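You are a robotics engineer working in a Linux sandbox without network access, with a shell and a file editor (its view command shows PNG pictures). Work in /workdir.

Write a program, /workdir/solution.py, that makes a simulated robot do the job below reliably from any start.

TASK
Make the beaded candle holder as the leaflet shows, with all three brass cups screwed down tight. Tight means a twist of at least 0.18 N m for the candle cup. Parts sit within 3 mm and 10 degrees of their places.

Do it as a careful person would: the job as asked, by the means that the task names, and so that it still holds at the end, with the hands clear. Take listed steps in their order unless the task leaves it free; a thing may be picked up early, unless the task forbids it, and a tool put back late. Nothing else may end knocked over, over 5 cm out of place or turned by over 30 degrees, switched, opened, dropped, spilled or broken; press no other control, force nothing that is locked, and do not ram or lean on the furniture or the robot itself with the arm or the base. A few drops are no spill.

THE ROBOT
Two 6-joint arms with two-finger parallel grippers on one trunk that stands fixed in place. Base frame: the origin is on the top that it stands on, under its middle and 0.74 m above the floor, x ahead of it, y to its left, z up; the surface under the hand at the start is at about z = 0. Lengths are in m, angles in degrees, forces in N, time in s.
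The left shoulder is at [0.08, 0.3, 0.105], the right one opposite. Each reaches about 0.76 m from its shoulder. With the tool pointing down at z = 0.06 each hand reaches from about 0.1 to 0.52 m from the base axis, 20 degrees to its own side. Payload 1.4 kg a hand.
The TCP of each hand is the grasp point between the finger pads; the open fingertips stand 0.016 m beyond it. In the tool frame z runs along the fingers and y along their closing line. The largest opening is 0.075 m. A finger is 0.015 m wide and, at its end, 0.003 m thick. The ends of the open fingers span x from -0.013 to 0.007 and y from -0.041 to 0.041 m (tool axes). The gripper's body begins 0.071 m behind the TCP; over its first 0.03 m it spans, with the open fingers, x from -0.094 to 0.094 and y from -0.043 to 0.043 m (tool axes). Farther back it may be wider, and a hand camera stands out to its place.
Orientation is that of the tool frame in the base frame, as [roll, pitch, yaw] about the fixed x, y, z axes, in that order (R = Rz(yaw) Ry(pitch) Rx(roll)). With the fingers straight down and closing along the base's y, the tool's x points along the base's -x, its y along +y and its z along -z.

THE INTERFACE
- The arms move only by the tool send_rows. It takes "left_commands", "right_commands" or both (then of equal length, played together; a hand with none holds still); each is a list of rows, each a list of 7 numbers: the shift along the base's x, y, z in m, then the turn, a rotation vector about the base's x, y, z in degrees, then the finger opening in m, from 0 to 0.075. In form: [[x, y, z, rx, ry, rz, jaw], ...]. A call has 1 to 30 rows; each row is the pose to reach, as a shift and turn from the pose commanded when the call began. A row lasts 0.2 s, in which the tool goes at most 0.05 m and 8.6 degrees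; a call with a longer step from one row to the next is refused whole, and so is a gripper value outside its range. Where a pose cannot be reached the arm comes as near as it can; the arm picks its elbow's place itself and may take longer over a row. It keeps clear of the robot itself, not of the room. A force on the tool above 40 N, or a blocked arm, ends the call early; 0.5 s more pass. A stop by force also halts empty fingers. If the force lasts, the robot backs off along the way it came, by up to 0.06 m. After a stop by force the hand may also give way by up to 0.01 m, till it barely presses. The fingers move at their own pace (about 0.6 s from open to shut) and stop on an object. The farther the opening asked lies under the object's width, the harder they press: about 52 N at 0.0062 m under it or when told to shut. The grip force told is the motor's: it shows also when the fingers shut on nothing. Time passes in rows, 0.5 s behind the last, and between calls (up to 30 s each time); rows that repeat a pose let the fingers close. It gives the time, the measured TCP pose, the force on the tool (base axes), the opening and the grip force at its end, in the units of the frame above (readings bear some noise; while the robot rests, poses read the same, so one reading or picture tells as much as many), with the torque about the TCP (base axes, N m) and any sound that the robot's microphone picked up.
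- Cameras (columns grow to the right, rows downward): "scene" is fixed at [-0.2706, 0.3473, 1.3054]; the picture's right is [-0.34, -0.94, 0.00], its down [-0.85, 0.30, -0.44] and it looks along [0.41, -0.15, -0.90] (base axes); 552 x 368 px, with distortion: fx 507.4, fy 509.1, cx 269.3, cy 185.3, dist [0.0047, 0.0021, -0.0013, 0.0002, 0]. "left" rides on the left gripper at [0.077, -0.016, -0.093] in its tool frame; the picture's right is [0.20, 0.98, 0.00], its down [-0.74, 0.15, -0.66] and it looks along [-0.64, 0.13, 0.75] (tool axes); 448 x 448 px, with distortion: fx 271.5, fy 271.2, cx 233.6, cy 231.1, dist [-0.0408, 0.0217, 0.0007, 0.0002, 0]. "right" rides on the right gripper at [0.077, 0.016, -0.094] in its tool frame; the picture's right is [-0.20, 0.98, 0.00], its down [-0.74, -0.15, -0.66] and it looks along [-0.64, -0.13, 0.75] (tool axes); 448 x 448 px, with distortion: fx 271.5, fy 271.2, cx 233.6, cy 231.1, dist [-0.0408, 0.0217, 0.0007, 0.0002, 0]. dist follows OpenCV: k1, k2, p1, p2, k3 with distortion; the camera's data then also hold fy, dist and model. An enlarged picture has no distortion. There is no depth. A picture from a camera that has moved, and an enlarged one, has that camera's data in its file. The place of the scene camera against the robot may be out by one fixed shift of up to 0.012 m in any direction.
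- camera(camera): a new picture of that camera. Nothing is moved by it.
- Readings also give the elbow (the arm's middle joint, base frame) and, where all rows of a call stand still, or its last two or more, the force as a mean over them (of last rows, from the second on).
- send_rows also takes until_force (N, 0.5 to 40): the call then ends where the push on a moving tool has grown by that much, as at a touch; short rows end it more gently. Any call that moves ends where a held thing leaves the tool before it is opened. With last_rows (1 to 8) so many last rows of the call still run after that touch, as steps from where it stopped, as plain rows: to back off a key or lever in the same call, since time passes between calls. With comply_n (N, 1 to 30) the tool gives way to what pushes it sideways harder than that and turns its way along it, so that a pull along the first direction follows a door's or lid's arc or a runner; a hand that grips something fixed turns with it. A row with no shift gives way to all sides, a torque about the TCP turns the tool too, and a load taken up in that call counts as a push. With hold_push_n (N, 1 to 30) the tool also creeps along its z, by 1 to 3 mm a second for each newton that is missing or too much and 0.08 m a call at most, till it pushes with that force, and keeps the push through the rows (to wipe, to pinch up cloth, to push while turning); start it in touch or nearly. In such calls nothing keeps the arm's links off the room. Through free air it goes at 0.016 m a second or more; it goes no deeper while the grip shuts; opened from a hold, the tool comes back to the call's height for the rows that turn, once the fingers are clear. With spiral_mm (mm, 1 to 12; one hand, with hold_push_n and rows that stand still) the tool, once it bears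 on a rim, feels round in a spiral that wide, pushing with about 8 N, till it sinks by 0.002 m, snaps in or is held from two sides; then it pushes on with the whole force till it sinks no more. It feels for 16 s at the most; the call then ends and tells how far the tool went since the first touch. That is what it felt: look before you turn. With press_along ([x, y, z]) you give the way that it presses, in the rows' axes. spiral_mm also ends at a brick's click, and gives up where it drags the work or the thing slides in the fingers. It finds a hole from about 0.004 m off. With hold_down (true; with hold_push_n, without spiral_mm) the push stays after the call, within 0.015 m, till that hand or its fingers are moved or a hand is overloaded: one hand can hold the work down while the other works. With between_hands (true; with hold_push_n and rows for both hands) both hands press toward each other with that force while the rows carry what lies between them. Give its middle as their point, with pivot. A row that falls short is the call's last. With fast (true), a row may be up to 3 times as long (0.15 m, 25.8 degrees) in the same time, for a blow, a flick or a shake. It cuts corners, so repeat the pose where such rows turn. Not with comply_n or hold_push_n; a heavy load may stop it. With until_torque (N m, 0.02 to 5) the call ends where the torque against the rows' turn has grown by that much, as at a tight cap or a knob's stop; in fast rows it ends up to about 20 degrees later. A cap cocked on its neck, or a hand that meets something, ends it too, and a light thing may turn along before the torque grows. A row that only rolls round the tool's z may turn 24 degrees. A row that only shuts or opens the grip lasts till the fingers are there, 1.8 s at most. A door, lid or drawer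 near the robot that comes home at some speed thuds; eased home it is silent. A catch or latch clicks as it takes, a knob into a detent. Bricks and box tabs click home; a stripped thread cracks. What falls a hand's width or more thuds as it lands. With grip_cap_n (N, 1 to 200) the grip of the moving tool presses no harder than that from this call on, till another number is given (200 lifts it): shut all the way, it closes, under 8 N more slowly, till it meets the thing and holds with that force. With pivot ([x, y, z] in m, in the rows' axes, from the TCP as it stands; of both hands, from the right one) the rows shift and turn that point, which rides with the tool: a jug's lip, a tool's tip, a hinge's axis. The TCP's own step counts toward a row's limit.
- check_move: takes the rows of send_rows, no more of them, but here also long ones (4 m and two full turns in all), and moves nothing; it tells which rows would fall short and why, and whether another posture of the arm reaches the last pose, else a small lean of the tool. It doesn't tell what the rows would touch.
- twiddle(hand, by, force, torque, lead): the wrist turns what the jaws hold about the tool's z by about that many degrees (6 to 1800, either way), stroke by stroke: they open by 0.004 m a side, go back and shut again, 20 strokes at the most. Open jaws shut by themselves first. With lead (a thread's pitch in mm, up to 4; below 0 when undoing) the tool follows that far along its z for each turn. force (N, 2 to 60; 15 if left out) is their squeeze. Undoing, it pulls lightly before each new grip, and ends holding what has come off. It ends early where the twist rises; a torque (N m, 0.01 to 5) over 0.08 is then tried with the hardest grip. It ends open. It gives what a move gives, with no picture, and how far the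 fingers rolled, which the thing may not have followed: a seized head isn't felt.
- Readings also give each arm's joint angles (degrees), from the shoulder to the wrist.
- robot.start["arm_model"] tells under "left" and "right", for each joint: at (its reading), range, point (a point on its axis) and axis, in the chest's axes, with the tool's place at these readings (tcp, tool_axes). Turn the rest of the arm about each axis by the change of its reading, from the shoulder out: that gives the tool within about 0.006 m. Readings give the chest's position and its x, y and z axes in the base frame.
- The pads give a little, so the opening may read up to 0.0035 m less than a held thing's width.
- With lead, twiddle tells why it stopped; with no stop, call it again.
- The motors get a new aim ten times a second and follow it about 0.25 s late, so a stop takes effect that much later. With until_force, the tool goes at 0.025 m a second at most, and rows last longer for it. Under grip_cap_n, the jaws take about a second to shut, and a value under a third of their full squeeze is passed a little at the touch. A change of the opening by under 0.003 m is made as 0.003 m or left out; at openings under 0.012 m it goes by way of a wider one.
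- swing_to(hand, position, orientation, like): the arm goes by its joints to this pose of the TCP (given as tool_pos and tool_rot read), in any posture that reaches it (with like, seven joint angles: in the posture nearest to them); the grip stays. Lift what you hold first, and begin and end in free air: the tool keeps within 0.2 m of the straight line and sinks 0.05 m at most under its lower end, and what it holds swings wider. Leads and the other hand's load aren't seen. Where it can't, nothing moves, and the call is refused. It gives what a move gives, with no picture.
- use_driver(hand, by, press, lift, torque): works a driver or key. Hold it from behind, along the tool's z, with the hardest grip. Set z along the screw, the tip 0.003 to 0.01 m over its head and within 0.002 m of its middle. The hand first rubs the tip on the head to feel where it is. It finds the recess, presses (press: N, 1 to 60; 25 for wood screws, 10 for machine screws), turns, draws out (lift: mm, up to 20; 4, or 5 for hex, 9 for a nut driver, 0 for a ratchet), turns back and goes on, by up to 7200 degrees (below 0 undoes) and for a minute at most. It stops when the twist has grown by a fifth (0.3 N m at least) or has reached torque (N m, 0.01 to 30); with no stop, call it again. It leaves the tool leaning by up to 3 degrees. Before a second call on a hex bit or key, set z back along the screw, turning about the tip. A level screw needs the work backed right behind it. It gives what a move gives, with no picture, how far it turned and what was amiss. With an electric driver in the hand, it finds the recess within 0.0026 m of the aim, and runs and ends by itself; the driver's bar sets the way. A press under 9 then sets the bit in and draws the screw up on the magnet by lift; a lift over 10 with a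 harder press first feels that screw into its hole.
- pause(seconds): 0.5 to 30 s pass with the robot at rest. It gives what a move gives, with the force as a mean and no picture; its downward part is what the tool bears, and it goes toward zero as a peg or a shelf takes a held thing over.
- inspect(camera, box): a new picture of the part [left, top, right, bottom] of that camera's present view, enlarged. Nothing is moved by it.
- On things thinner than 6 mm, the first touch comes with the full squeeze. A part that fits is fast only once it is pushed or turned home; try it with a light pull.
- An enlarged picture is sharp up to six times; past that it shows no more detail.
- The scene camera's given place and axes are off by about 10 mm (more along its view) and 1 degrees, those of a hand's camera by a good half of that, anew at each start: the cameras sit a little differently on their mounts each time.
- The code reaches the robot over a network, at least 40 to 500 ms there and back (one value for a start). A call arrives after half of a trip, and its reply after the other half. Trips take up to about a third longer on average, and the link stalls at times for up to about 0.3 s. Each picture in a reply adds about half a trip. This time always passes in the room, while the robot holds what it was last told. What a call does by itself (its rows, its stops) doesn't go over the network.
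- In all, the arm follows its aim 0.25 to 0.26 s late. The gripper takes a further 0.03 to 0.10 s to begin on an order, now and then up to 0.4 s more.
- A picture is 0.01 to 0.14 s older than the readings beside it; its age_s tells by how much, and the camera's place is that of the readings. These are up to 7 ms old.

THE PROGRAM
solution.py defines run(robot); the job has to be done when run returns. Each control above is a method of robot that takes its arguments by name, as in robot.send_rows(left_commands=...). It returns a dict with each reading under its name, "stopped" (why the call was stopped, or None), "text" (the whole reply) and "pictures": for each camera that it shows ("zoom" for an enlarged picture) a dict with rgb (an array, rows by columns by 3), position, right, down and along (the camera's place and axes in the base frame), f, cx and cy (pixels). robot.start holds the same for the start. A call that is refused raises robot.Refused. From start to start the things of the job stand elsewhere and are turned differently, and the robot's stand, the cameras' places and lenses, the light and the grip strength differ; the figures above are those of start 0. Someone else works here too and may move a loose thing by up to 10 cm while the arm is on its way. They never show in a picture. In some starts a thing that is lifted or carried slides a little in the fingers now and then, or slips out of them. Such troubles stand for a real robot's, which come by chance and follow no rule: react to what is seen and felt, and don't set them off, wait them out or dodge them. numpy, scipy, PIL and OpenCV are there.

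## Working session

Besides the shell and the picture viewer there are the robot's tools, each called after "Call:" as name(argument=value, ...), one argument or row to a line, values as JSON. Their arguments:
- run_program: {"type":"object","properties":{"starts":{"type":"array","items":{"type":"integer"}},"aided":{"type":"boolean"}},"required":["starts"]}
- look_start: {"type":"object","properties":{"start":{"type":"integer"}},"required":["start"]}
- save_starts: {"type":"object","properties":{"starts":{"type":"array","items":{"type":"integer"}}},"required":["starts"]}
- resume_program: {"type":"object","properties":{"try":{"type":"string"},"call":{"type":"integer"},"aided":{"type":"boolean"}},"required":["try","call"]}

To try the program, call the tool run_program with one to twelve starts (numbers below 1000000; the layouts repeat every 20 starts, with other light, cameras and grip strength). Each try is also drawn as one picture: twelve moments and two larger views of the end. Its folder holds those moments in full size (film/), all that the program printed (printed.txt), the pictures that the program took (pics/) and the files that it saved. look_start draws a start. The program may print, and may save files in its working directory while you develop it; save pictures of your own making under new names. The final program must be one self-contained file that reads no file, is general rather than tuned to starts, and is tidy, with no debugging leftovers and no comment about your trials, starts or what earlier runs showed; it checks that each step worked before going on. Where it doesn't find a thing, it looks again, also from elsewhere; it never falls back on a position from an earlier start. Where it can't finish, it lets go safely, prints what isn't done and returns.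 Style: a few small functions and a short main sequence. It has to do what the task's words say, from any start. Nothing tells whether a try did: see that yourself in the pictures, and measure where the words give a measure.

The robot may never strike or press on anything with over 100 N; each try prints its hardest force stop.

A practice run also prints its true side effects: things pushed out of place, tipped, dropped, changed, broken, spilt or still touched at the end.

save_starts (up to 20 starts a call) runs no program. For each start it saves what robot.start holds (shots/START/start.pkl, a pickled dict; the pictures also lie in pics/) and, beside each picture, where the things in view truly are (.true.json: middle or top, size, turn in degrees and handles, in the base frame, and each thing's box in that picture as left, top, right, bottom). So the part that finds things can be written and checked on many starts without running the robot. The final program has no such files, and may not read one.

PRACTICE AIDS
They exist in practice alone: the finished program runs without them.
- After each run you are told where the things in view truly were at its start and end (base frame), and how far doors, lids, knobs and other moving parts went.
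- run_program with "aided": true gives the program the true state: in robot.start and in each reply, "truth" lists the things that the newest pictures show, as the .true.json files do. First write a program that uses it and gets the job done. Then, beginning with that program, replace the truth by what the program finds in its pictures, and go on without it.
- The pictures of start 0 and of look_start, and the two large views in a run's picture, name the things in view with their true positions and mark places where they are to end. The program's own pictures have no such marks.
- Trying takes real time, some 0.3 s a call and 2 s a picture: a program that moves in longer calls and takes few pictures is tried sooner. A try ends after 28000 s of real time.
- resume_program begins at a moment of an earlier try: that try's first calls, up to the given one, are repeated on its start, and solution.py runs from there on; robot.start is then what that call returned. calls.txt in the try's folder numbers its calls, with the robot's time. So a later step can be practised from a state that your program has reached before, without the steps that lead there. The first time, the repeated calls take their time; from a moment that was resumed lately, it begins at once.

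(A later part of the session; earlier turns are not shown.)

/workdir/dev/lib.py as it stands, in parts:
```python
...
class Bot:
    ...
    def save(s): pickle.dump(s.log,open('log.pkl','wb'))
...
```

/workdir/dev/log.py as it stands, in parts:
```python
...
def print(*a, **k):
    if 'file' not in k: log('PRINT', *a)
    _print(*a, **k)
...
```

Call:
run_program(
  starts=[510,511,512,513,514,515,516,517,518,519],
)

```text
start 510: the program ran to its end; ended at 1854 s after 809 calls; force stops 0; side effects: none; picture: runs/071_start510/film.png
truly, at the start (base frame, m): large bead middle [0.418, -0.28, 0.017], turned 104.0 degrees; small bead middle [0.515, 0.375, 0.012], turned 102.0 degrees; large bead middle [0.403, 0.346, 0.029], turned -179.0 degrees; disc bead middle [0.165, -0.112, 0.008], turned -63.0 degrees; round bead middle [0.184, 0.332, 0.013], turned 75.0 degrees; large bead middle [0.3, -0.212, 0.017], turned -68.0 degrees; round bead middle [0.461, -0.147, 0.025], turned -173.0 degrees; disc bead middle [0.403, 0.412, 0.02], turned -105.0 degrees; faceted bead middle [0.351, 0.435, 0.024], turned -178.0 degrees; small bead middle [0.23, -0.219, 0.011], turned -127.0 degrees; candle cup middle [0.188, 0.244, 0.018], turned -5.0 degrees; candle cup middle [0.335, 0.317, 0.03], turned 47.0 degrees; candle cup middle [0.304, -0.115, 0.03], turned 71.0 degrees; slate foot middle [0.355, 0.135, 0.086], turned -90.0 degrees; candle board middle [0.355, 0.135, 0.006], turned -90.0 degrees; candle holder leaflet middle [0.603, 0.098, 0.133], turned -91.0 degrees
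truly, at the end (base frame, m): large bead middle [0.354, 0.044, 0.048], turned -155.0 degrees; large bead middle [0.354, 0.225, 0.048], turned -122.0 degrees; disc bead middle [0.353, 0.045, 0.099], turned -29.0 degrees; round bead middle [0.354, 0.135, 0.094], turned -1.0 degrees; large bead middle [0.355, 0.133, 0.048], turned -20.0 degrees; round bead middle [0.354, 0.044, 0.078], turned -145.0 degrees; disc bead middle [0.354, 0.135, 0.073], turned -154.0 degrees; faceted bead middle [0.353, 0.045, 0.119], turned 113.0 degrees; small bead middle [0.353, 0.045, 0.141], turned -90.0 degrees; candle cup middle [0.354, 0.044, 0.17], turned -126.0 degrees; candle cup middle [0.355, 0.224, 0.104], turned 16.0 degrees; candle cup middle [0.355, 0.134, 0.125], turned 30.0 degrees; polish bottle middle [0.245, -0.51, 0.041], turned -90.0 degrees; care kit leaflet middle [0.464, -0.565, 0.133], turned -90.0 degrees

start 511: the program ran to its end; ended at 1688 s after 893 calls; force stops 0; side effects: none; picture: runs/071_start511/film.png
truly, at the start (base frame, m): large bead middle [0.542, -0.196, 0.018], turned -32.0 degrees; large bead middle [0.274, 0.288, 0.029], turned 122.0 degrees; disc bead middle [0.381, -0.196, 0.008], turned 46.0 degrees; round bead middle [0.438, 0.417, 0.025], turned -67.0 degrees; large bead middle [0.399, -0.049, 0.029], turned -89.0 degrees; round bead middle [0.232, 0.004, 0.025], turned 87.0 degrees; disc bead middle [0.457, 0.242, 0.02], turned -45.0 degrees; faceted bead middle [0.183, 0.227, 0.012], turned -17.0 degrees; small bead middle [0.467, -0.031, 0.023], turned 140.0 degrees; candle cup middle [0.335, 0.437, 0.03], turned -5.0 degrees; candle cup middle [0.326, -0.112, 0.03], turned -107.0 degrees;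 candle cup middle [0.253, -0.168, 0.03], turned -29.0 degrees; slate foot middle [0.355, 0.135, 0.086], turned -90.0 degrees; candle board middle [0.355, 0.135, 0.006], turned -90.0 degrees; candle holder leaflet middle [0.614, 0.149, 0.133], turned -91.0 degrees; polish bottle middle [0.245, -0.51, 0.041], turned -90.0 degrees
truly, at the end (base frame, m): large bead middle [0.354, 0.045, 0.048], turned -63.0 degrees; small bead middle [0.354, 0.045, 0.141], turned 160.0 degrees; large bead middle [0.356, 0.225, 0.048], turned 91.0 degrees; disc bead middle [0.354, 0.044, 0.099], turned 33.0 degrees; round bead middle [0.355, 0.135, 0.094], turned -114.0 degrees; large bead middle [0.354, 0.134, 0.048], turned -58.0 degrees; round bead middle [0.354, 0.044, 0.078], turned 76.0 degrees; disc bead middle [0.355, 0.135, 0.073], turned -42.0 degrees; faceted bead middle [0.354, 0.045, 0.119], turned -66.0 degrees; candle cup middle [0.355, 0.224, 0.104], turned -63.0 degrees; candle cup middle [0.355, 0.134, 0.125], turned -97.0 degrees; candle cup middle [0.354, 0.044, 0.17], turned -39.0 degrees; polish bottle middle [0.245, -0.51, 0.041], turned -90.0 degrees; care kit leaflet middle [0.464, -0.565, 0.133], turned -90.0 degrees; slate foot middle [0.355, 0.134, 0.086], turned -90.0 degrees; candle board middle [0.355, 0.135, 0.006], turned -90.0 degrees
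Trouble: the small bead is not where it was

start 512: the program ran to its end; ended at 1713 s after 839 calls; force stops 0; side effects: none; picture: runs/071_start512/film.png
truly, at the start (base frame, m): large bead middle [0.392, -0.05, 0.029], turned 156.0 degrees; small bead middle [0.293, 0.285, 0.023], turned 103.0 degrees; large bead middle [0.384, 0.222, 0.029], turned 86.0 degrees; disc bead middle [0.455, -0.208, 0.008], turned -116.0 degrees; large bead middle [0.271, -0.275, 0.017], turned 30.0 degrees; round bead middle [0.153, -0.037, 0.013], turned 119.0 degrees; disc bead middle [0.407, 0.32, 0.02], turned 5.0 degrees; faceted bead middle [0.156, 0.108, 0.012], turned -62.0 degrees; small bead middle [0.218, -0.145, 0.023], turned 138.0 degrees; candle cup middle [0.384, 0.381, 0.03], turned 101.0 degrees; candle cup middle [0.343, 0.284, 0.03], turned 90.0 degrees; candle cup middle [0.144, 0.231, 0.018], turned 37.0 degrees; candle holder leaflet middle [0.561, 0.149, 0.133], turned -91.0 degrees; slate foot middle [0.305, 0.085, 0.086], turned -90.0 degrees; candle board middle [0.305, 0.085, 0.006], turned -90.0 degrees; care kit leaflet middle [0.414, -0.615, 0.133], turned -90.0 degrees
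truly, at the end (base frame, m): large bead middle [0.304, -0.007, 0.048], turned 124.0 degrees; small bead middle [0.304, -0.005, 0.141], turned 44.0 degrees; large bead middle [0.304, 0.174, 0.048], turned 72.0 degrees; disc bead middle [0.305, 0.084, 0.073], turned -76.0 degrees; round bead middle [0.305, 0.084, 0.094], turned -44.0 degrees; large bead middle [0.305, 0.084, 0.048], turned 84.0 degrees; round bead middle [0.305, -0.006, 0.078], turned 138.0 degrees; disc bead middle [0.304, -0.005, 0.099], turned 16.0 degrees; faceted bead middle [0.304, -0.005, 0.119], turned -109.0 degrees; candle cup middle [0.305, 0.174, 0.104], turned 36.0 degrees; candle cup middle [0.305, 0.084, 0.125], turned 24.0 degrees; candle cup middle [0.305, -0.006, 0.17], turned -108.0 degrees; polish bottle middle [0.195, -0.56, 0.041], turned -90.0 degrees; care kit leaflet middle [0.414, -0.615, 0.133], turned -90.0 degrees; slate foot middle [0.305, 0.084, 0.086], turned -90.0 degrees
Trouble: the large bead is not where it was

start 513: the program ran to its end; ended at 1895 s after 844 calls; force stops 0; side effects: none; picture: runs/071_start513/film.png
truly, at the start (base frame, m): large bead middle [0.477, -0.117, 0.029], turned -23.0 degrees; small bead middle [0.165, 0.365, 0.011], turned 101.0 degrees; disc bead middle [0.355, -0.2, 0.008], turned -60.0 degrees; round bead middle [0.375, 0.48, 0.013], turned -145.0 degrees; large bead middle [0.199, -0.017, 0.017], turned 141.0 degrees; round bead middle [0.425, -0.051, 0.025], turned 23.0 degrees; disc bead middle [0.216, 0.365, 0.015], turned 128.0 degrees; faceted bead middle [0.412, 0.331, 0.024], turned 109.0 degrees; small bead middle [0.445, 0.012, 0.023], turned 81.0 degrees; candle cup middle [0.292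, 0.493, 0.018], turned -77.0 degrees; candle cup middle [0.338, -0.053, 0.03], turned -44.0 degrees; candle cup middle [0.229, -0.191, 0.018], turned -145.0 degrees; slate foot middle [0.355, 0.135, 0.086], turned -90.0 degrees; candle board middle [0.355, 0.135, 0.006], turned -90.0 degrees; polish bottle middle [0.245, -0.51, 0.041], turned -90.0 degrees; care kit leaflet middle [0.464, -0.565, 0.133], turned -90.0 degrees
truly, at the end (base frame, m): large bead middle [0.355, 0.134, 0.048], turned 3.0 degrees; small bead middle [0.355, 0.045, 0.141], turned 59.0 degrees; large bead middle [0.355, 0.224, 0.048], turned 9.0 degrees; disc bead middle [0.355, 0.135, 0.073], turned -43.0 degrees; round bead middle [0.355, 0.135, 0.094], turned 154.0 degrees; large bead middle [0.355, 0.044, 0.048], turned 156.0 degrees; round bead middle [0.355, 0.045, 0.078], turned 46.0 degrees; disc bead middle [0.355, 0.045, 0.099], turned 74.0 degrees; faceted bead middle [0.355, 0.045, 0.119], turned 55.0 degrees; small bead middle [0.355, 0.225, 0.075], turned 114.0 degrees; candle cup middle [0.356, 0.225, 0.104], turned -150.0 degrees; candle cup middle [0.356, 0.135, 0.125], turned -21.0 degrees; candle cup middle [0.356, 0.045, 0.17], turned -121.0 degrees; polish bottle middle [0.245, -0.51, 0.041], turned -90.0 degrees; care kit leaflet middle [0.464, -0.565, 0.133], turned -90.0 degrees; slate foot middle [0.356, 0.135, 0.086], turned -90.0 degrees

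start 514: the program ran to its end; ended at 1614 s after 819 calls; force stops 0; side effects: none; picture: runs/071_start514/film.png
truly, at the start (base frame, m): large bead middle [0.165, 0.028, 0.017], turned -19.0 degrees; large bead middle [0.17, 0.34, 0.017], turned -161.0 degrees; disc bead middle [0.272, 0.004, 0.02], turned 113.0 degrees; round bead middle [0.303, 0.479, 0.013], turned -144.0 degrees; large bead middle [0.311, -0.202, 0.017], turned 163.0 degrees; round bead middle [0.453, -0.108, 0.025], turned 12.0 degrees; disc bead middle [0.422, 0.427, 0.02], turned -121.0 degrees; faceted bead middle [0.402, 0.362, 0.024], turned 12.0 degrees; small bead middle [0.438, -0.056, 0.023], turned 116.0 degrees; candle cup middle [0.468, 0.361, 0.03], turned -89.0 degrees; candle cup middle [0.191, -0.083, 0.018], turned -70.0 degrees; candle cup middle [0.215, -0.158, 0.019], turned 87.0 degrees; slate foot middle [0.355, 0.135, 0.086], turned -90.0 degrees; candle board middle [0.355, 0.135, 0.006], turned -90.0 degrees; candle holder leaflet middle [0.622, 0.168, 0.133], turned -89.0 degrees; care kit leaflet middle [0.464, -0.565, 0.133], turned -90.0 degrees
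truly, at the end (base frame, m): large bead middle [0.353, 0.224, 0.048], turned 40.0 degrees; small bead middle [0.354, 0.224, 0.075], turned 71.0 degrees; large bead middle [0.355, 0.045, 0.048], turned 104.0 degrees; disc bead middle [0.354, 0.133, 0.073], turned 119.0 degrees; round bead middle [0.354, 0.134, 0.094], turned 148.0 degrees; large bead middle [0.354, 0.133, 0.048], turned 165.0 degrees; round bead middle [0.355, 0.044, 0.078], turned 14.0 degrees; disc bead middle [0.354, 0.044, 0.099], turned 174.0 degrees; faceted bead middle [0.354, 0.044, 0.119], turned -43.0 degrees; small bead middle [0.354, 0.044, 0.141], turned 130.0 degrees; candle cup middle [0.354, 0.224, 0.104], turned -134.0 degrees; candle cup middle [0.355, 0.134, 0.125], turned -45.0 degrees; candle cup middle [0.355, 0.044, 0.17], turned 19.0 degrees; polish bottle middle [0.245, -0.51, 0.041], turned -90.0 degrees; care kit leaflet middle [0.464, -0.565, 0.133], turned -90.0 degrees; slate foot middle [0.355, 0.134, 0.086], turned -90.0 degrees

start 515: the program ran to its end; ended at 1800 s after 830 calls; force stops 0; side effects: none; picture: runs/071_start515/film.png
truly, at the start (base frame, m): large bead middle [0.142, -0.191, 0.017], turned -6.0 degrees; small bead middle [0.161, 0.136, 0.011], turned 105.0 degrees; large bead middle [0.288, 0.285, 0.029], turned -156.0 degrees; disc bead middle [0.156, 0.003, 0.008], turned 52.0 degrees; round bead middle [0.235, 0.41, 0.013], turned -90.0 degrees; large bead middle [0.232, -0.251, 0.017], turned 94.0 degrees; round bead middle [0.209, -0.121, 0.025], turned 159.0 degrees; disc bead middle [0.211, 0.068, 0.02], turned 30.0 degrees; faceted bead middle [0.378, 0.186, 0.024], turned 12.0 degrees; small bead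 middle [0.372, -0.084, 0.023], turned -102.0 degrees; candle cup middle [0.148, 0.288, 0.018], turned -118.0 degrees; candle cup middle [0.228, -0.019, 0.03], turned -180.0 degrees; candle cup middle [0.37, -0.241, 0.018], turned -8.0 degrees; slate foot middle [0.305, 0.085, 0.086], turned -90.0 degrees; candle board middle [0.305, 0.085, 0.006], turned -90.0 degrees; candle holder leaflet middle [0.562, 0.042, 0.133], turned -92.0 degrees
truly, at the end (base frame, m): large bead middle [0.307, -0.006, 0.048], turned 13.0 degrees; large bead middle [0.306, 0.173, 0.048], turned -178.0 degrees; disc bead middle [0.305, -0.006, 0.099], turned -57.0 degrees; large bead middle [0.305, 0.083, 0.048], turned 93.0 degrees; round bead middle [0.305, -0.006, 0.078], turned -178.0 degrees; disc bead middle [0.305, 0.084, 0.073], turned 45.0 degrees; faceted bead middle [0.305, -0.006, 0.119], turned -29.0 degrees; small bead middle [0.305, -0.006, 0.141], turned -92.0 degrees; candle cup middle [0.306, -0.006, 0.17], turned -126.0 degrees; candle cup middle [0.306, 0.174, 0.104], turned 121.0 degrees; candle cup middle [0.306, 0.084, 0.125], turned 16.0 degrees; polish bottle middle [0.195, -0.56, 0.041], turned -90.0 degrees; care kit leaflet middle [0.414, -0.615, 0.133], turned -90.0 degrees; oil vial middle [0.095, -0.595, 0.034], turned -90.0 degrees; slate foot middle [0.306, 0.084, 0.086], turned -90.0 degrees

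start 516: the program ran to its end; ended at 1604 s after 799 calls; force stops 0; side effects: none; picture: runs/071_start516/film.png
truly, at the start (base frame, m): large bead middle [0.407, -0.055, 0.029], turned 158.0 degrees; small bead middle [0.399, 0.383, 0.023], turned -117.0 degrees; large bead middle [0.193, 0.556, 0.017], turned -180.0 degrees; disc bead middle [0.223, 0.055, 0.02], turned 8.0 degrees; round bead middle [0.213, 0.134, 0.025], turned 179.0 degrees; large bead middle [0.146, -0.005, 0.017], turned 66.0 degrees; round bead middle [0.334, -0.15, 0.013], turned -175.0 degrees; disc bead middle [0.151, 0.413, 0.008], turned 175.0 degrees; faceted bead middle [0.16, 0.363, 0.014], turned -19.0 degrees; small bead middle [0.254, 0.006, 0.023], turned 58.0 degrees; candle cup middle [0.413, 0.284, 0.03], turned 114.0 degrees; candle cup middle [0.213, 0.185, 0.03], turned 90.0 degrees; candle cup middle [0.391, 0.041, 0.03], turned -22.0 degrees; slate foot middle [0.305, 0.185, 0.086], turned -90.0 degrees; candle board middle [0.305, 0.185, 0.006], turned -90.0 degrees; candle holder leaflet middle [0.577, 0.212, 0.133], turned -90.0 degrees
truly, at the end (base frame, m): large bead middle [0.305, 0.184, 0.048], turned -177.0 degrees; small bead middle [0.305, 0.275, 0.075], turned -134.0 degrees; large bead middle [0.305, 0.275, 0.048], turned 105.0 degrees; disc bead middle [0.306, 0.185, 0.073], turned 22.0 degrees; round bead middle [0.305, 0.185, 0.094], turned -126.0 degrees; large bead middle [0.305, 0.094, 0.048], turned 76.0 degrees; round bead middle [0.305, 0.094, 0.078], turned -146.0 degrees; disc bead middle [0.304, 0.095, 0.099], turned 176.0 degrees; faceted bead middle [0.304, 0.095, 0.119], turned 20.0 degrees; small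 bead middle [0.304, 0.094, 0.141], turned 56.0 degrees; candle cup middle [0.306, 0.274, 0.104], turned 114.0 degrees; candle cup middle [0.305, 0.184, 0.125], turned 53.0 degrees; candle cup middle [0.305, 0.094, 0.17], turned -44.0 degrees; polish bottle middle [0.195, -0.46, 0.041], turned -90.0 degrees; care kit leaflet middle [0.414, -0.515, 0.133], turned -90.0 degrees; oil vial middle [0.095, -0.495, 0.034], turned -90.0 degrees

start 517: the program ran to its end; ended at 1758 s after 877 calls; force stops 0; side effects: none; picture: runs/071_start517/film.png
truly, at the start (base frame, m): large bead middle [0.238, -0.203, 0.017], turned 63.0 degrees; small bead middle [0.393, 0.42, 0.023], turned 42.0 degrees; large bead middle [0.363, 0.324, 0.029], turned -144.0 degrees; disc bead middle [0.436, -0.222, 0.008], turned 129.0 degrees; round bead middle [0.185, 0.214, 0.014], turned 90.0 degrees; large bead middle [0.168, -0.088, 0.017], turned -14.0 degrees; round bead middle [0.463, -0.009, 0.025], turned -133.0 degrees; disc bead middle [0.361, 0.49, 0.008], turned 48.0 degrees; small bead middle [0.259, 0.242, 0.023], turned 134.0 degrees; candle cup middle [0.187, 0.381, 0.018], turned -8.0 degrees; candle cup middle [0.192, -0.003, 0.018], turned -51.0 degrees; candle cup middle [0.236, 0.094, 0.03], turned -143.0 degrees; slate foot middle [0.355, 0.135, 0.086], turned -90.0 degrees; candle board middle [0.355, 0.135, 0.006], turned -90.0 degrees; candle holder leaflet middle [0.626, 0.148, 0.133], turned -90.0 degrees; polish bottle middle [0.245, -0.51, 0.041], turned -90.0 degrees
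truly, at the end (base frame, m): large bead middle [0.354, 0.044, 0.048], turned 47.0 degrees; large bead middle [0.356, 0.224, 0.048], turned -165.0 degrees; disc bead middle [0.354, 0.045, 0.099], turned 171.0 degrees; round bead middle [0.355, 0.135, 0.094], turned 81.0 degrees; large bead middle [0.355, 0.134, 0.048], turned -18.0 degrees; round bead middle [0.355, 0.044, 0.078], turned -121.0 degrees; disc bead middle [0.355, 0.135, 0.073], turned -14.0 degrees; faceted bead middle [0.354, 0.044, 0.119], turned -125.0 degrees; small bead middle [0.354, 0.045, 0.141], turned 103.0 degrees; candle cup middle [0.355, 0.225, 0.104], turned -101.0 degrees; candle cup middle [0.355, 0.045, 0.17], turned -58.0 degrees; candle cup middle [0.355, 0.135, 0.125], turned 157.0 degrees; polish bottle middle [0.245, -0.51, 0.041], turned -90.0 degrees; oil vial middle [0.145, -0.545, 0.034], turned -90.0 degrees; care kit leaflet middle [0.464, -0.565, 0.133], turned -90.0 degrees
Trouble: the candle cup is not in the fingers

start 518: the program ran to its end; ended at 1651 s after 797 calls; force stops 0; side effects: none; picture: runs/071_start518/film.png
truly, at the start (base frame, m): large bead middle [0.415, -0.067, 0.029], turned 97.0 degrees; small bead middle [0.209, 0.34, 0.011], turned 66.0 degrees; large bead middle [0.449, 0.373, 0.029], turned 69.0 degrees; disc bead middle [0.217, -0.203, 0.008], turned 115.0 degrees; round bead middle [0.43, 0.287, 0.025], turned 17.0 degrees; large bead middle [0.381, -0.154, 0.029], turned 148.0 degrees; round bead middle [0.295, -0.2, 0.013], turned -113.0 degrees; disc bead middle [0.381, 0.431, 0.02], turned 77.0 degrees; faceted bead middle [0.465, 0.43, 0.024], turned -99.0 degrees; small bead middle [0.456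, -0.221, 0.011], turned 71.0 degrees; candle cup middle [0.203, 0.228, 0.018], turned -83.0 degrees; candle cup middle [0.198, -0.01, 0.018], turned -87.0 degrees; candle cup middle [0.248, 0.157, 0.03], turned 133.0 degrees; slate foot middle [0.355, 0.135, 0.086], turned -90.0 degrees; candle board middle [0.355, 0.135, 0.006], turned -90.0 degrees; candle holder leaflet middle [0.614, 0.112, 0.133], turned -93.0 degrees
truly, at the end (base frame, m): large bead middle [0.353, 0.134, 0.048], turned 127.0 degrees; large bead middle [0.354, 0.225, 0.048], turned 12.0 degrees; disc bead middle [0.352, 0.044, 0.099], turned 156.0 degrees; large bead middle [0.352, 0.044, 0.048], turned 175.0 degrees; round bead middle [0.353, 0.045, 0.078], turned -101.0 degrees; disc bead middle [0.353, 0.135, 0.073], turned 35.0 degrees; faceted bead middle [0.352, 0.045, 0.119], turned -164.0 degrees; small bead middle [0.352, 0.044, 0.141], turned 101.0 degrees; candle cup middle [0.353, 0.044, 0.17], turned -159.0 degrees; candle cup middle [0.354, 0.134, 0.125], turned -68.0 degrees; candle cup middle [0.355, 0.224, 0.104], turned 132.0 degrees; polish bottle middle [0.245, -0.51, 0.041], turned -90.0 degrees; care kit leaflet middle [0.464, -0.565, 0.133], turned -90.0 degrees; slate foot middle [0.354, 0.134, 0.086], turned -91.0 degrees; candle board middle [0.355, 0.135, 0.006], turned -90.0 degrees

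start 519: the program ran to its end; ended at 1703 s after 788 calls; force stops 0; side effects: none; picture: runs/071_start519/film.png
truly, at the start (base frame, m): large bead middle [0.336, -0.238, 0.017], turned -99.0 degrees; large bead middle [0.476, 0.431, 0.029], turned -13.0 degrees; round bead middle [0.184, 0.415, 0.013], turned -46.0 degrees; round bead middle [0.419, -0.168, 0.013], turned -19.0 degrees; disc bead middle [0.213, 0.51, 0.008], turned 117.0 degrees; faceted bead middle [0.419, 0.453, 0.024], turned 39.0 degrees; small bead middle [0.247, 0.226, 0.023], turned -87.0 degrees; candle cup middle [0.211, 0.304, 0.018], turned -67.0 degrees; candle cup middle [0.413, -0.012, 0.03], turned 105.0 degrees; candle cup middle [0.452, 0.09, 0.03], turned -102.0 degrees; slate foot middle [0.355, 0.185, 0.086], turned -90.0 degrees; candle board middle [0.355, 0.185, 0.006], turned -90.0 degrees; candle holder leaflet middle [0.61, 0.17, 0.133], turned -91.0 degrees; polish bottle middle [0.245, -0.46, 0.041], turned -90.0 degrees; care kit leaflet middle [0.464, -0.515, 0.133], turned -90.0 degrees; oil vial middle [0.145, -0.495, 0.034], turned -90.0 degrees
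truly, at the end (base frame, m): large bead middle [0.355, 0.095, 0.048], turned -57.0 degrees; disc bead middle [0.354, 0.183, 0.073], turned 107.0 degrees; round bead middle [0.354, 0.184, 0.094], turned -147.0 degrees; large bead middle [0.355, 0.184, 0.048], turned -10.0 degrees; round bead middle [0.355, 0.094, 0.078], turned 16.0 degrees; disc bead middle [0.355, 0.093, 0.099], turned 9.0 degrees; faceted bead middle [0.355, 0.094, 0.119], turned -23.0 degrees; small bead middle [0.355, 0.093, 0.141], turned -121.0 degrees; candle cup middle [0.355, 0.094, 0.17], turned -61.0 degrees; candle cup middle [0.355, 0.274, 0.104], turned 110.0 degrees; candle cup middle [0.355, 0.184, 0.125], turned -163.0 degrees; polish bottle middle [0.245, -0.46, 0.041], turned -90.0 degrees; oil vial middle [0.145, -0.495, 0.034], turned -90.0 degrees; care kit leaflet middle [0.464, -0.515, 0.133], turned -90.0 degrees; slate foot middle [0.355, 0.184, 0.086], turned -90.0 degrees; candle board middle [0.355, 0.185, 0.006], turned -90.0 degrees
Trouble: the large bead is not where it was
```

```bash
cd /workdir; cmp solution.py dev/final_v8.py && echo "solution.py = final_v8"; for d in runs/070_* runs/071_*; do cmp -s solution.py $d/solution.py || echo "differs: $d"; done; for d in runs/070_* runs/071_*; do echo "$d: $(tr '\n' ';' < $d/printed.txt)"; done; python dev/ends.py 071; ls runs/071_start517/pics | grep png | sort -n | awk -F_ '$1>440' | tr '\n' ' '
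```

```text
solution.py = final_v8
runs/070_start500: 
runs/070_start501: Trouble: the large bead is not where it was;
runs/070_start502: Trouble: the foot is not where it was;
runs/070_start503: 
runs/070_start504: Trouble: the large bead is not where it was;Trouble: the round bead is not where it was;
runs/070_start505: 
runs/070_start506: 
runs/070_start507: 
runs/070_start508: Trouble: the small bead is not where it was;
runs/070_start509: Trouble: the candle cup is not where it was;
runs/071_start510: 
runs/071_start511: Trouble: the small bead is not where it was;
runs/071_start512: Trouble: the large bead is not where it was;
runs/071_start513: 
runs/071_start514: 
runs/071_start515: 
runs/071_start516: 
runs/071_start517: Trouble: the candle cup is not in the fingers;
runs/071_start518: 
runs/071_start519: Trouble: the large bead is not where it was;
446_left.png 447_zoom.png 450_zoom.png 459_zoom.png 461_left.png 462_zoom.png 465_left.png 466_zoom.png 472_zoom.png 474_zoom.png 476_left.png 477_zoom.png 482_left.png 483_zoom.png 489_zoom.png 496_left.png 497_zoom.png 500_zoom.png 512_left.png 514_left.png 516_left.png 518_left.png 520_left.png 522_left.png 524_left.png 526_left.png 528_left.png 530_left.png 532_left.png 535_left.png 539_right.png 541_right.png 543_right.png 545_right.png 547_right.png 549_right.png 551_right.png 553_right.png 555_right.png 560_left.png 561_zoom.png 563_left.png 564_zoom.png 566_left.png 567_zoom.png 570_zoom.png 577_zoom.png 579_left.png 580_zoom.png 584_left.png 585_zoom.png 590_zoom.png 689_left.png 690_zoom.png 693_zoom.png 700_zoom.png 702_left.png 703_zoom.png 708_left.png 709_zoom.png 714_zoom.png 806_left.png 807_zoom.png 810_zoom.png 816_zoom.png 818_left.png 820_zoom.png 824_left.png 825_zoom.png 831_zoom.png 934_left.png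 935_zoom.png 
```

View /workdir/pics/t.png

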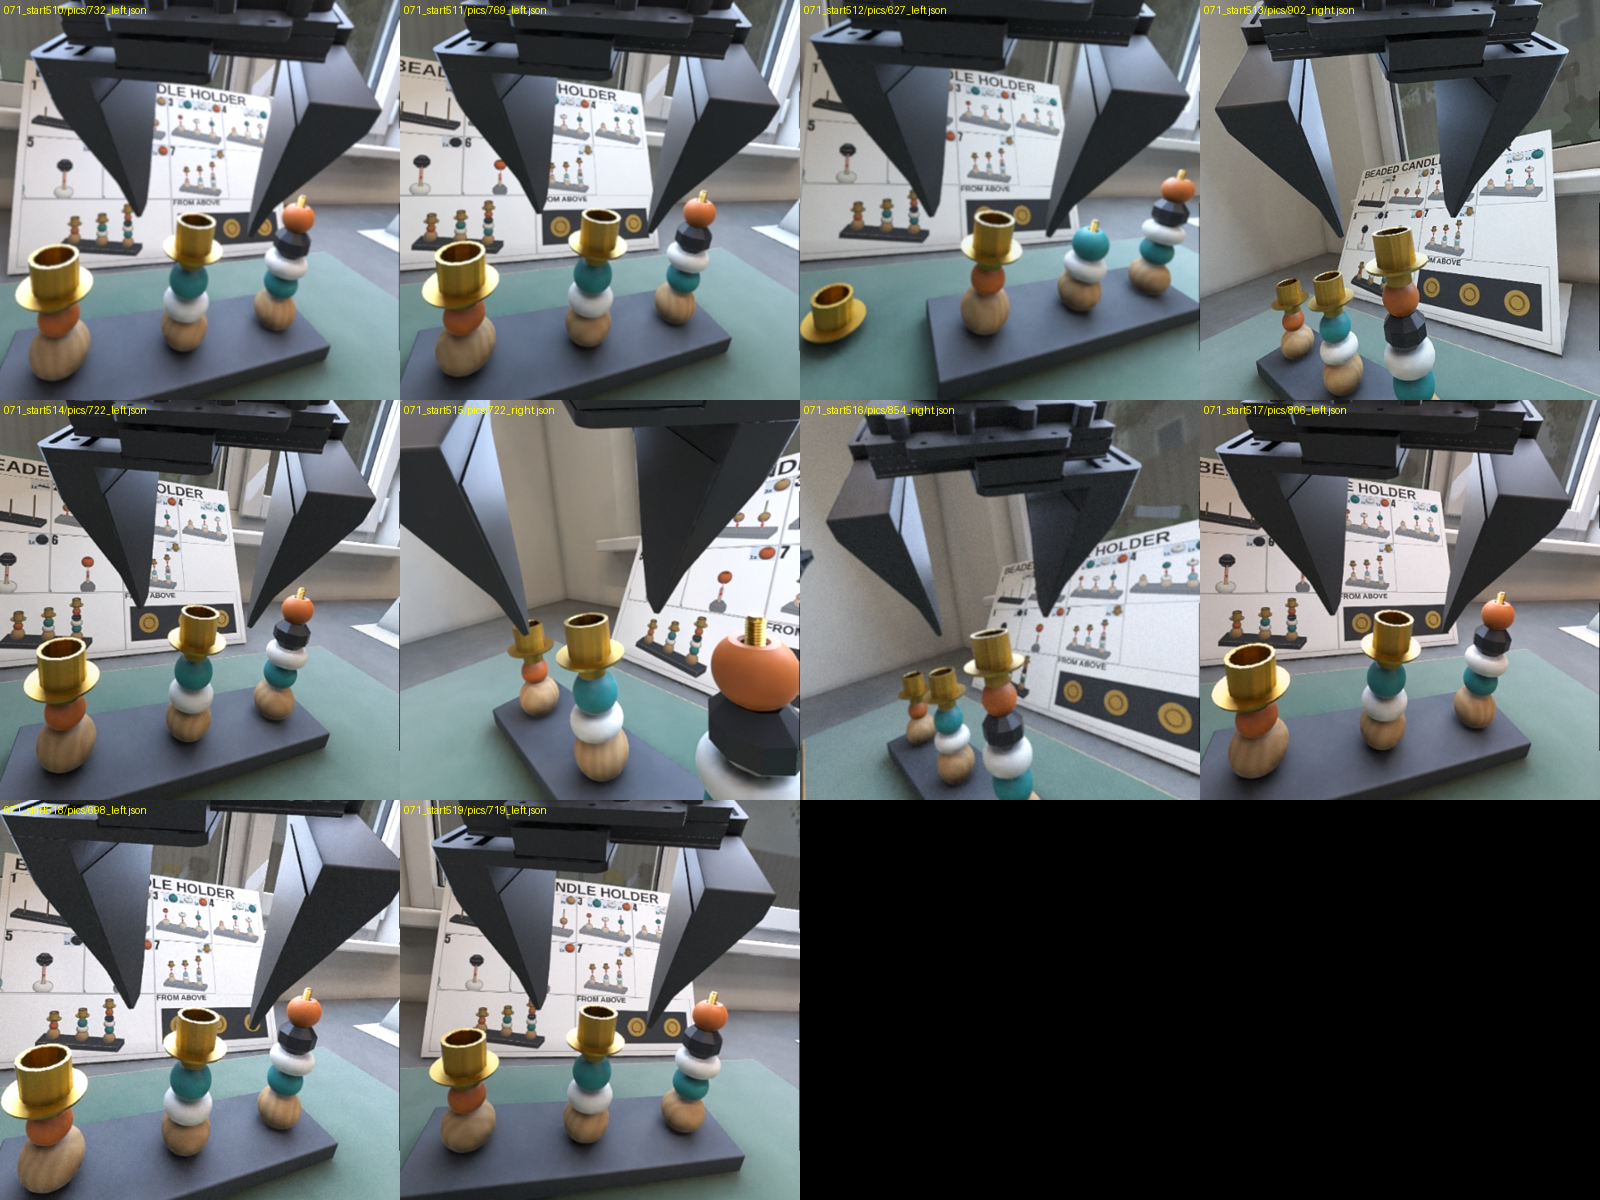

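```bash
cd /workdir; python - <<'E'
import glob,os,re
from PIL import Image, ImageDraw
for d in sorted(glob.glob('runs/07[01]_*')):
    P=sorted((int(f.split('_')[0]),f.split('_')[1][0]) for f in os.listdir(d+'/pics') if f.endswith('png') and not f.startswith('000'))
    s=''.join('Z' if k=='z' else 'W' for _,k in P)
    n=[a for a,_ in P]
    # an approach to a rod: wide+zoom, wide+zoom, zoom; a miss is followed by a zoom and at once by a new approach
    miss=[n[m.start()] for m in re.finditer('(?=WZWZZZWZWZZ)',s) if n[m.start()+5]-n[m.start()+4]<=3 and n[m.start()+6]-n[m.start()+5]<=3]
    print(d[-3:],'approaches',len(re.findall('(?=WZWZZ)',s)),'misses at',miss)
F=['070_start502/pics/'+x for x in('425_zoom','427_left','428_zoom','432_left')]+['071_start517/pics/'+x for x in('497_zoom','500_zoom','567_zoom','570_zoom')]
W=Image.new('RGB',(1600,800))
for i,f in enumerate(F):
    im=Image.open(f'runs/{f}.png').convert('RGB').rotate(180).resize((400,400)); ImageDraw.Draw(im).text((4,4),f,fill=(255,255,0)); W.paste(im,(i%4*400,i//4*400))
W.save('pics/t2.png')
E
sed -n 448,470p runs/071_start517/calls.txt | cut -c1-160; grep -il "stopped\|left the tool" runs/07[01]_*/calls.txt
```

```text
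500 approaches 13 misses at []
501 approaches 14 misses at []
502 approaches 14 misses at []
503 approaches 13 misses at []
504 approaches 15 misses at []
505 approaches 14 misses at [497]
506 approaches 13 misses at []
507 approaches 13 misses at []
508 approaches 14 misses at []
509 approaches 16 misses at [393, 411]
510 approaches 13 misses at []
511 approaches 15 misses at [787]
512 approaches 14 misses at []
513 approaches 13 misses at []
514 approaches 13 misses at []
515 approaches 13 misses at []
516 approaches 14 misses at [599]
517 approaches 16 misses at [410, 461]
518 approaches 13 misses at []
519 approaches 14 misses at []
448 753.5 s send_rows
449 755.4 s send_rows
450 755.5 s camera
451 756.1 s inspect
452 759.1 s send_rows
453 762.3 s send_rows
454 762.4 s inspect
455 768.5 s send_rows
456 770.4 s send_rows
457 771.6 s send_rows
458 773.7 s send_rows
459 775.9 s send_rows
460 777.9 s send_rows
461 779.6 s send_rows
462 780.6 s send_rows
463 785.5 s send_rows
464 787.6 s send_rows
465 787.7 s camera
466 789.8 s send_rows
467 789.9 s camera
468 792.0 s send_rows
469 792.2 s camera
470 794.3 s send_rows
```

View /workdir/pics/t2.png

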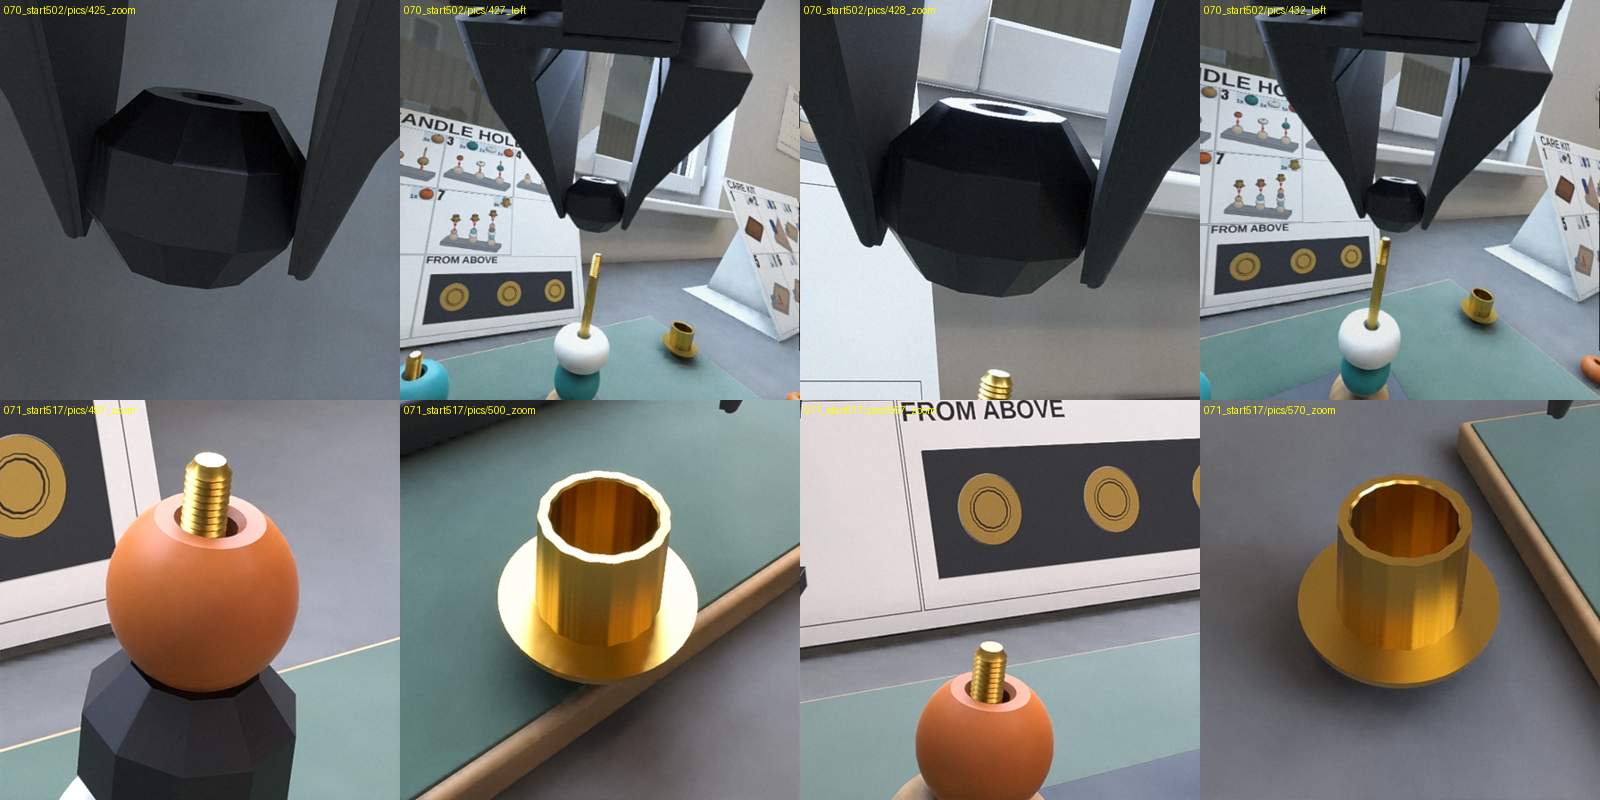

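View /workdir/runs/071_start517/film.png

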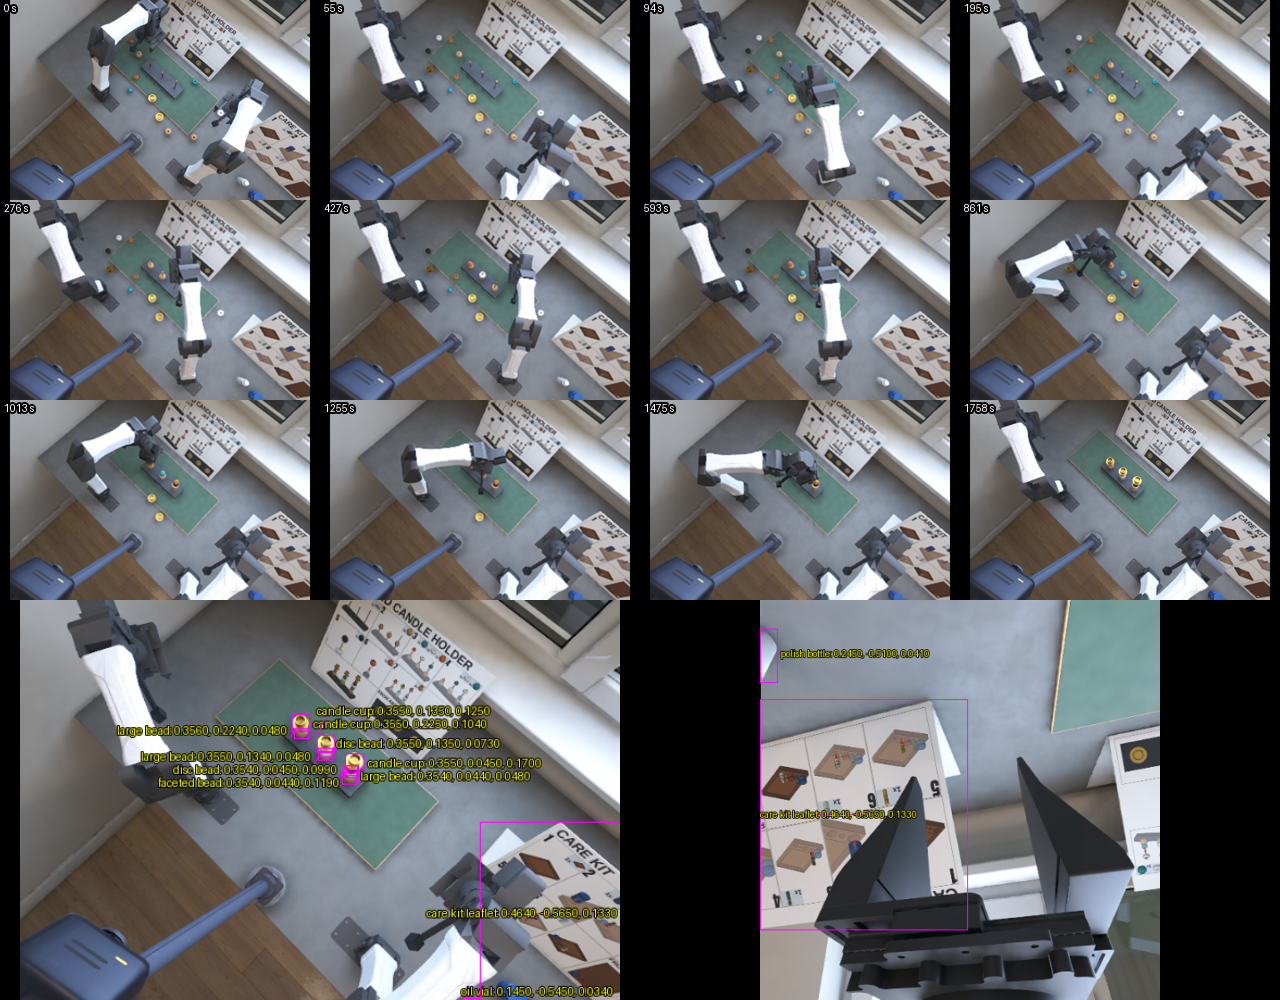

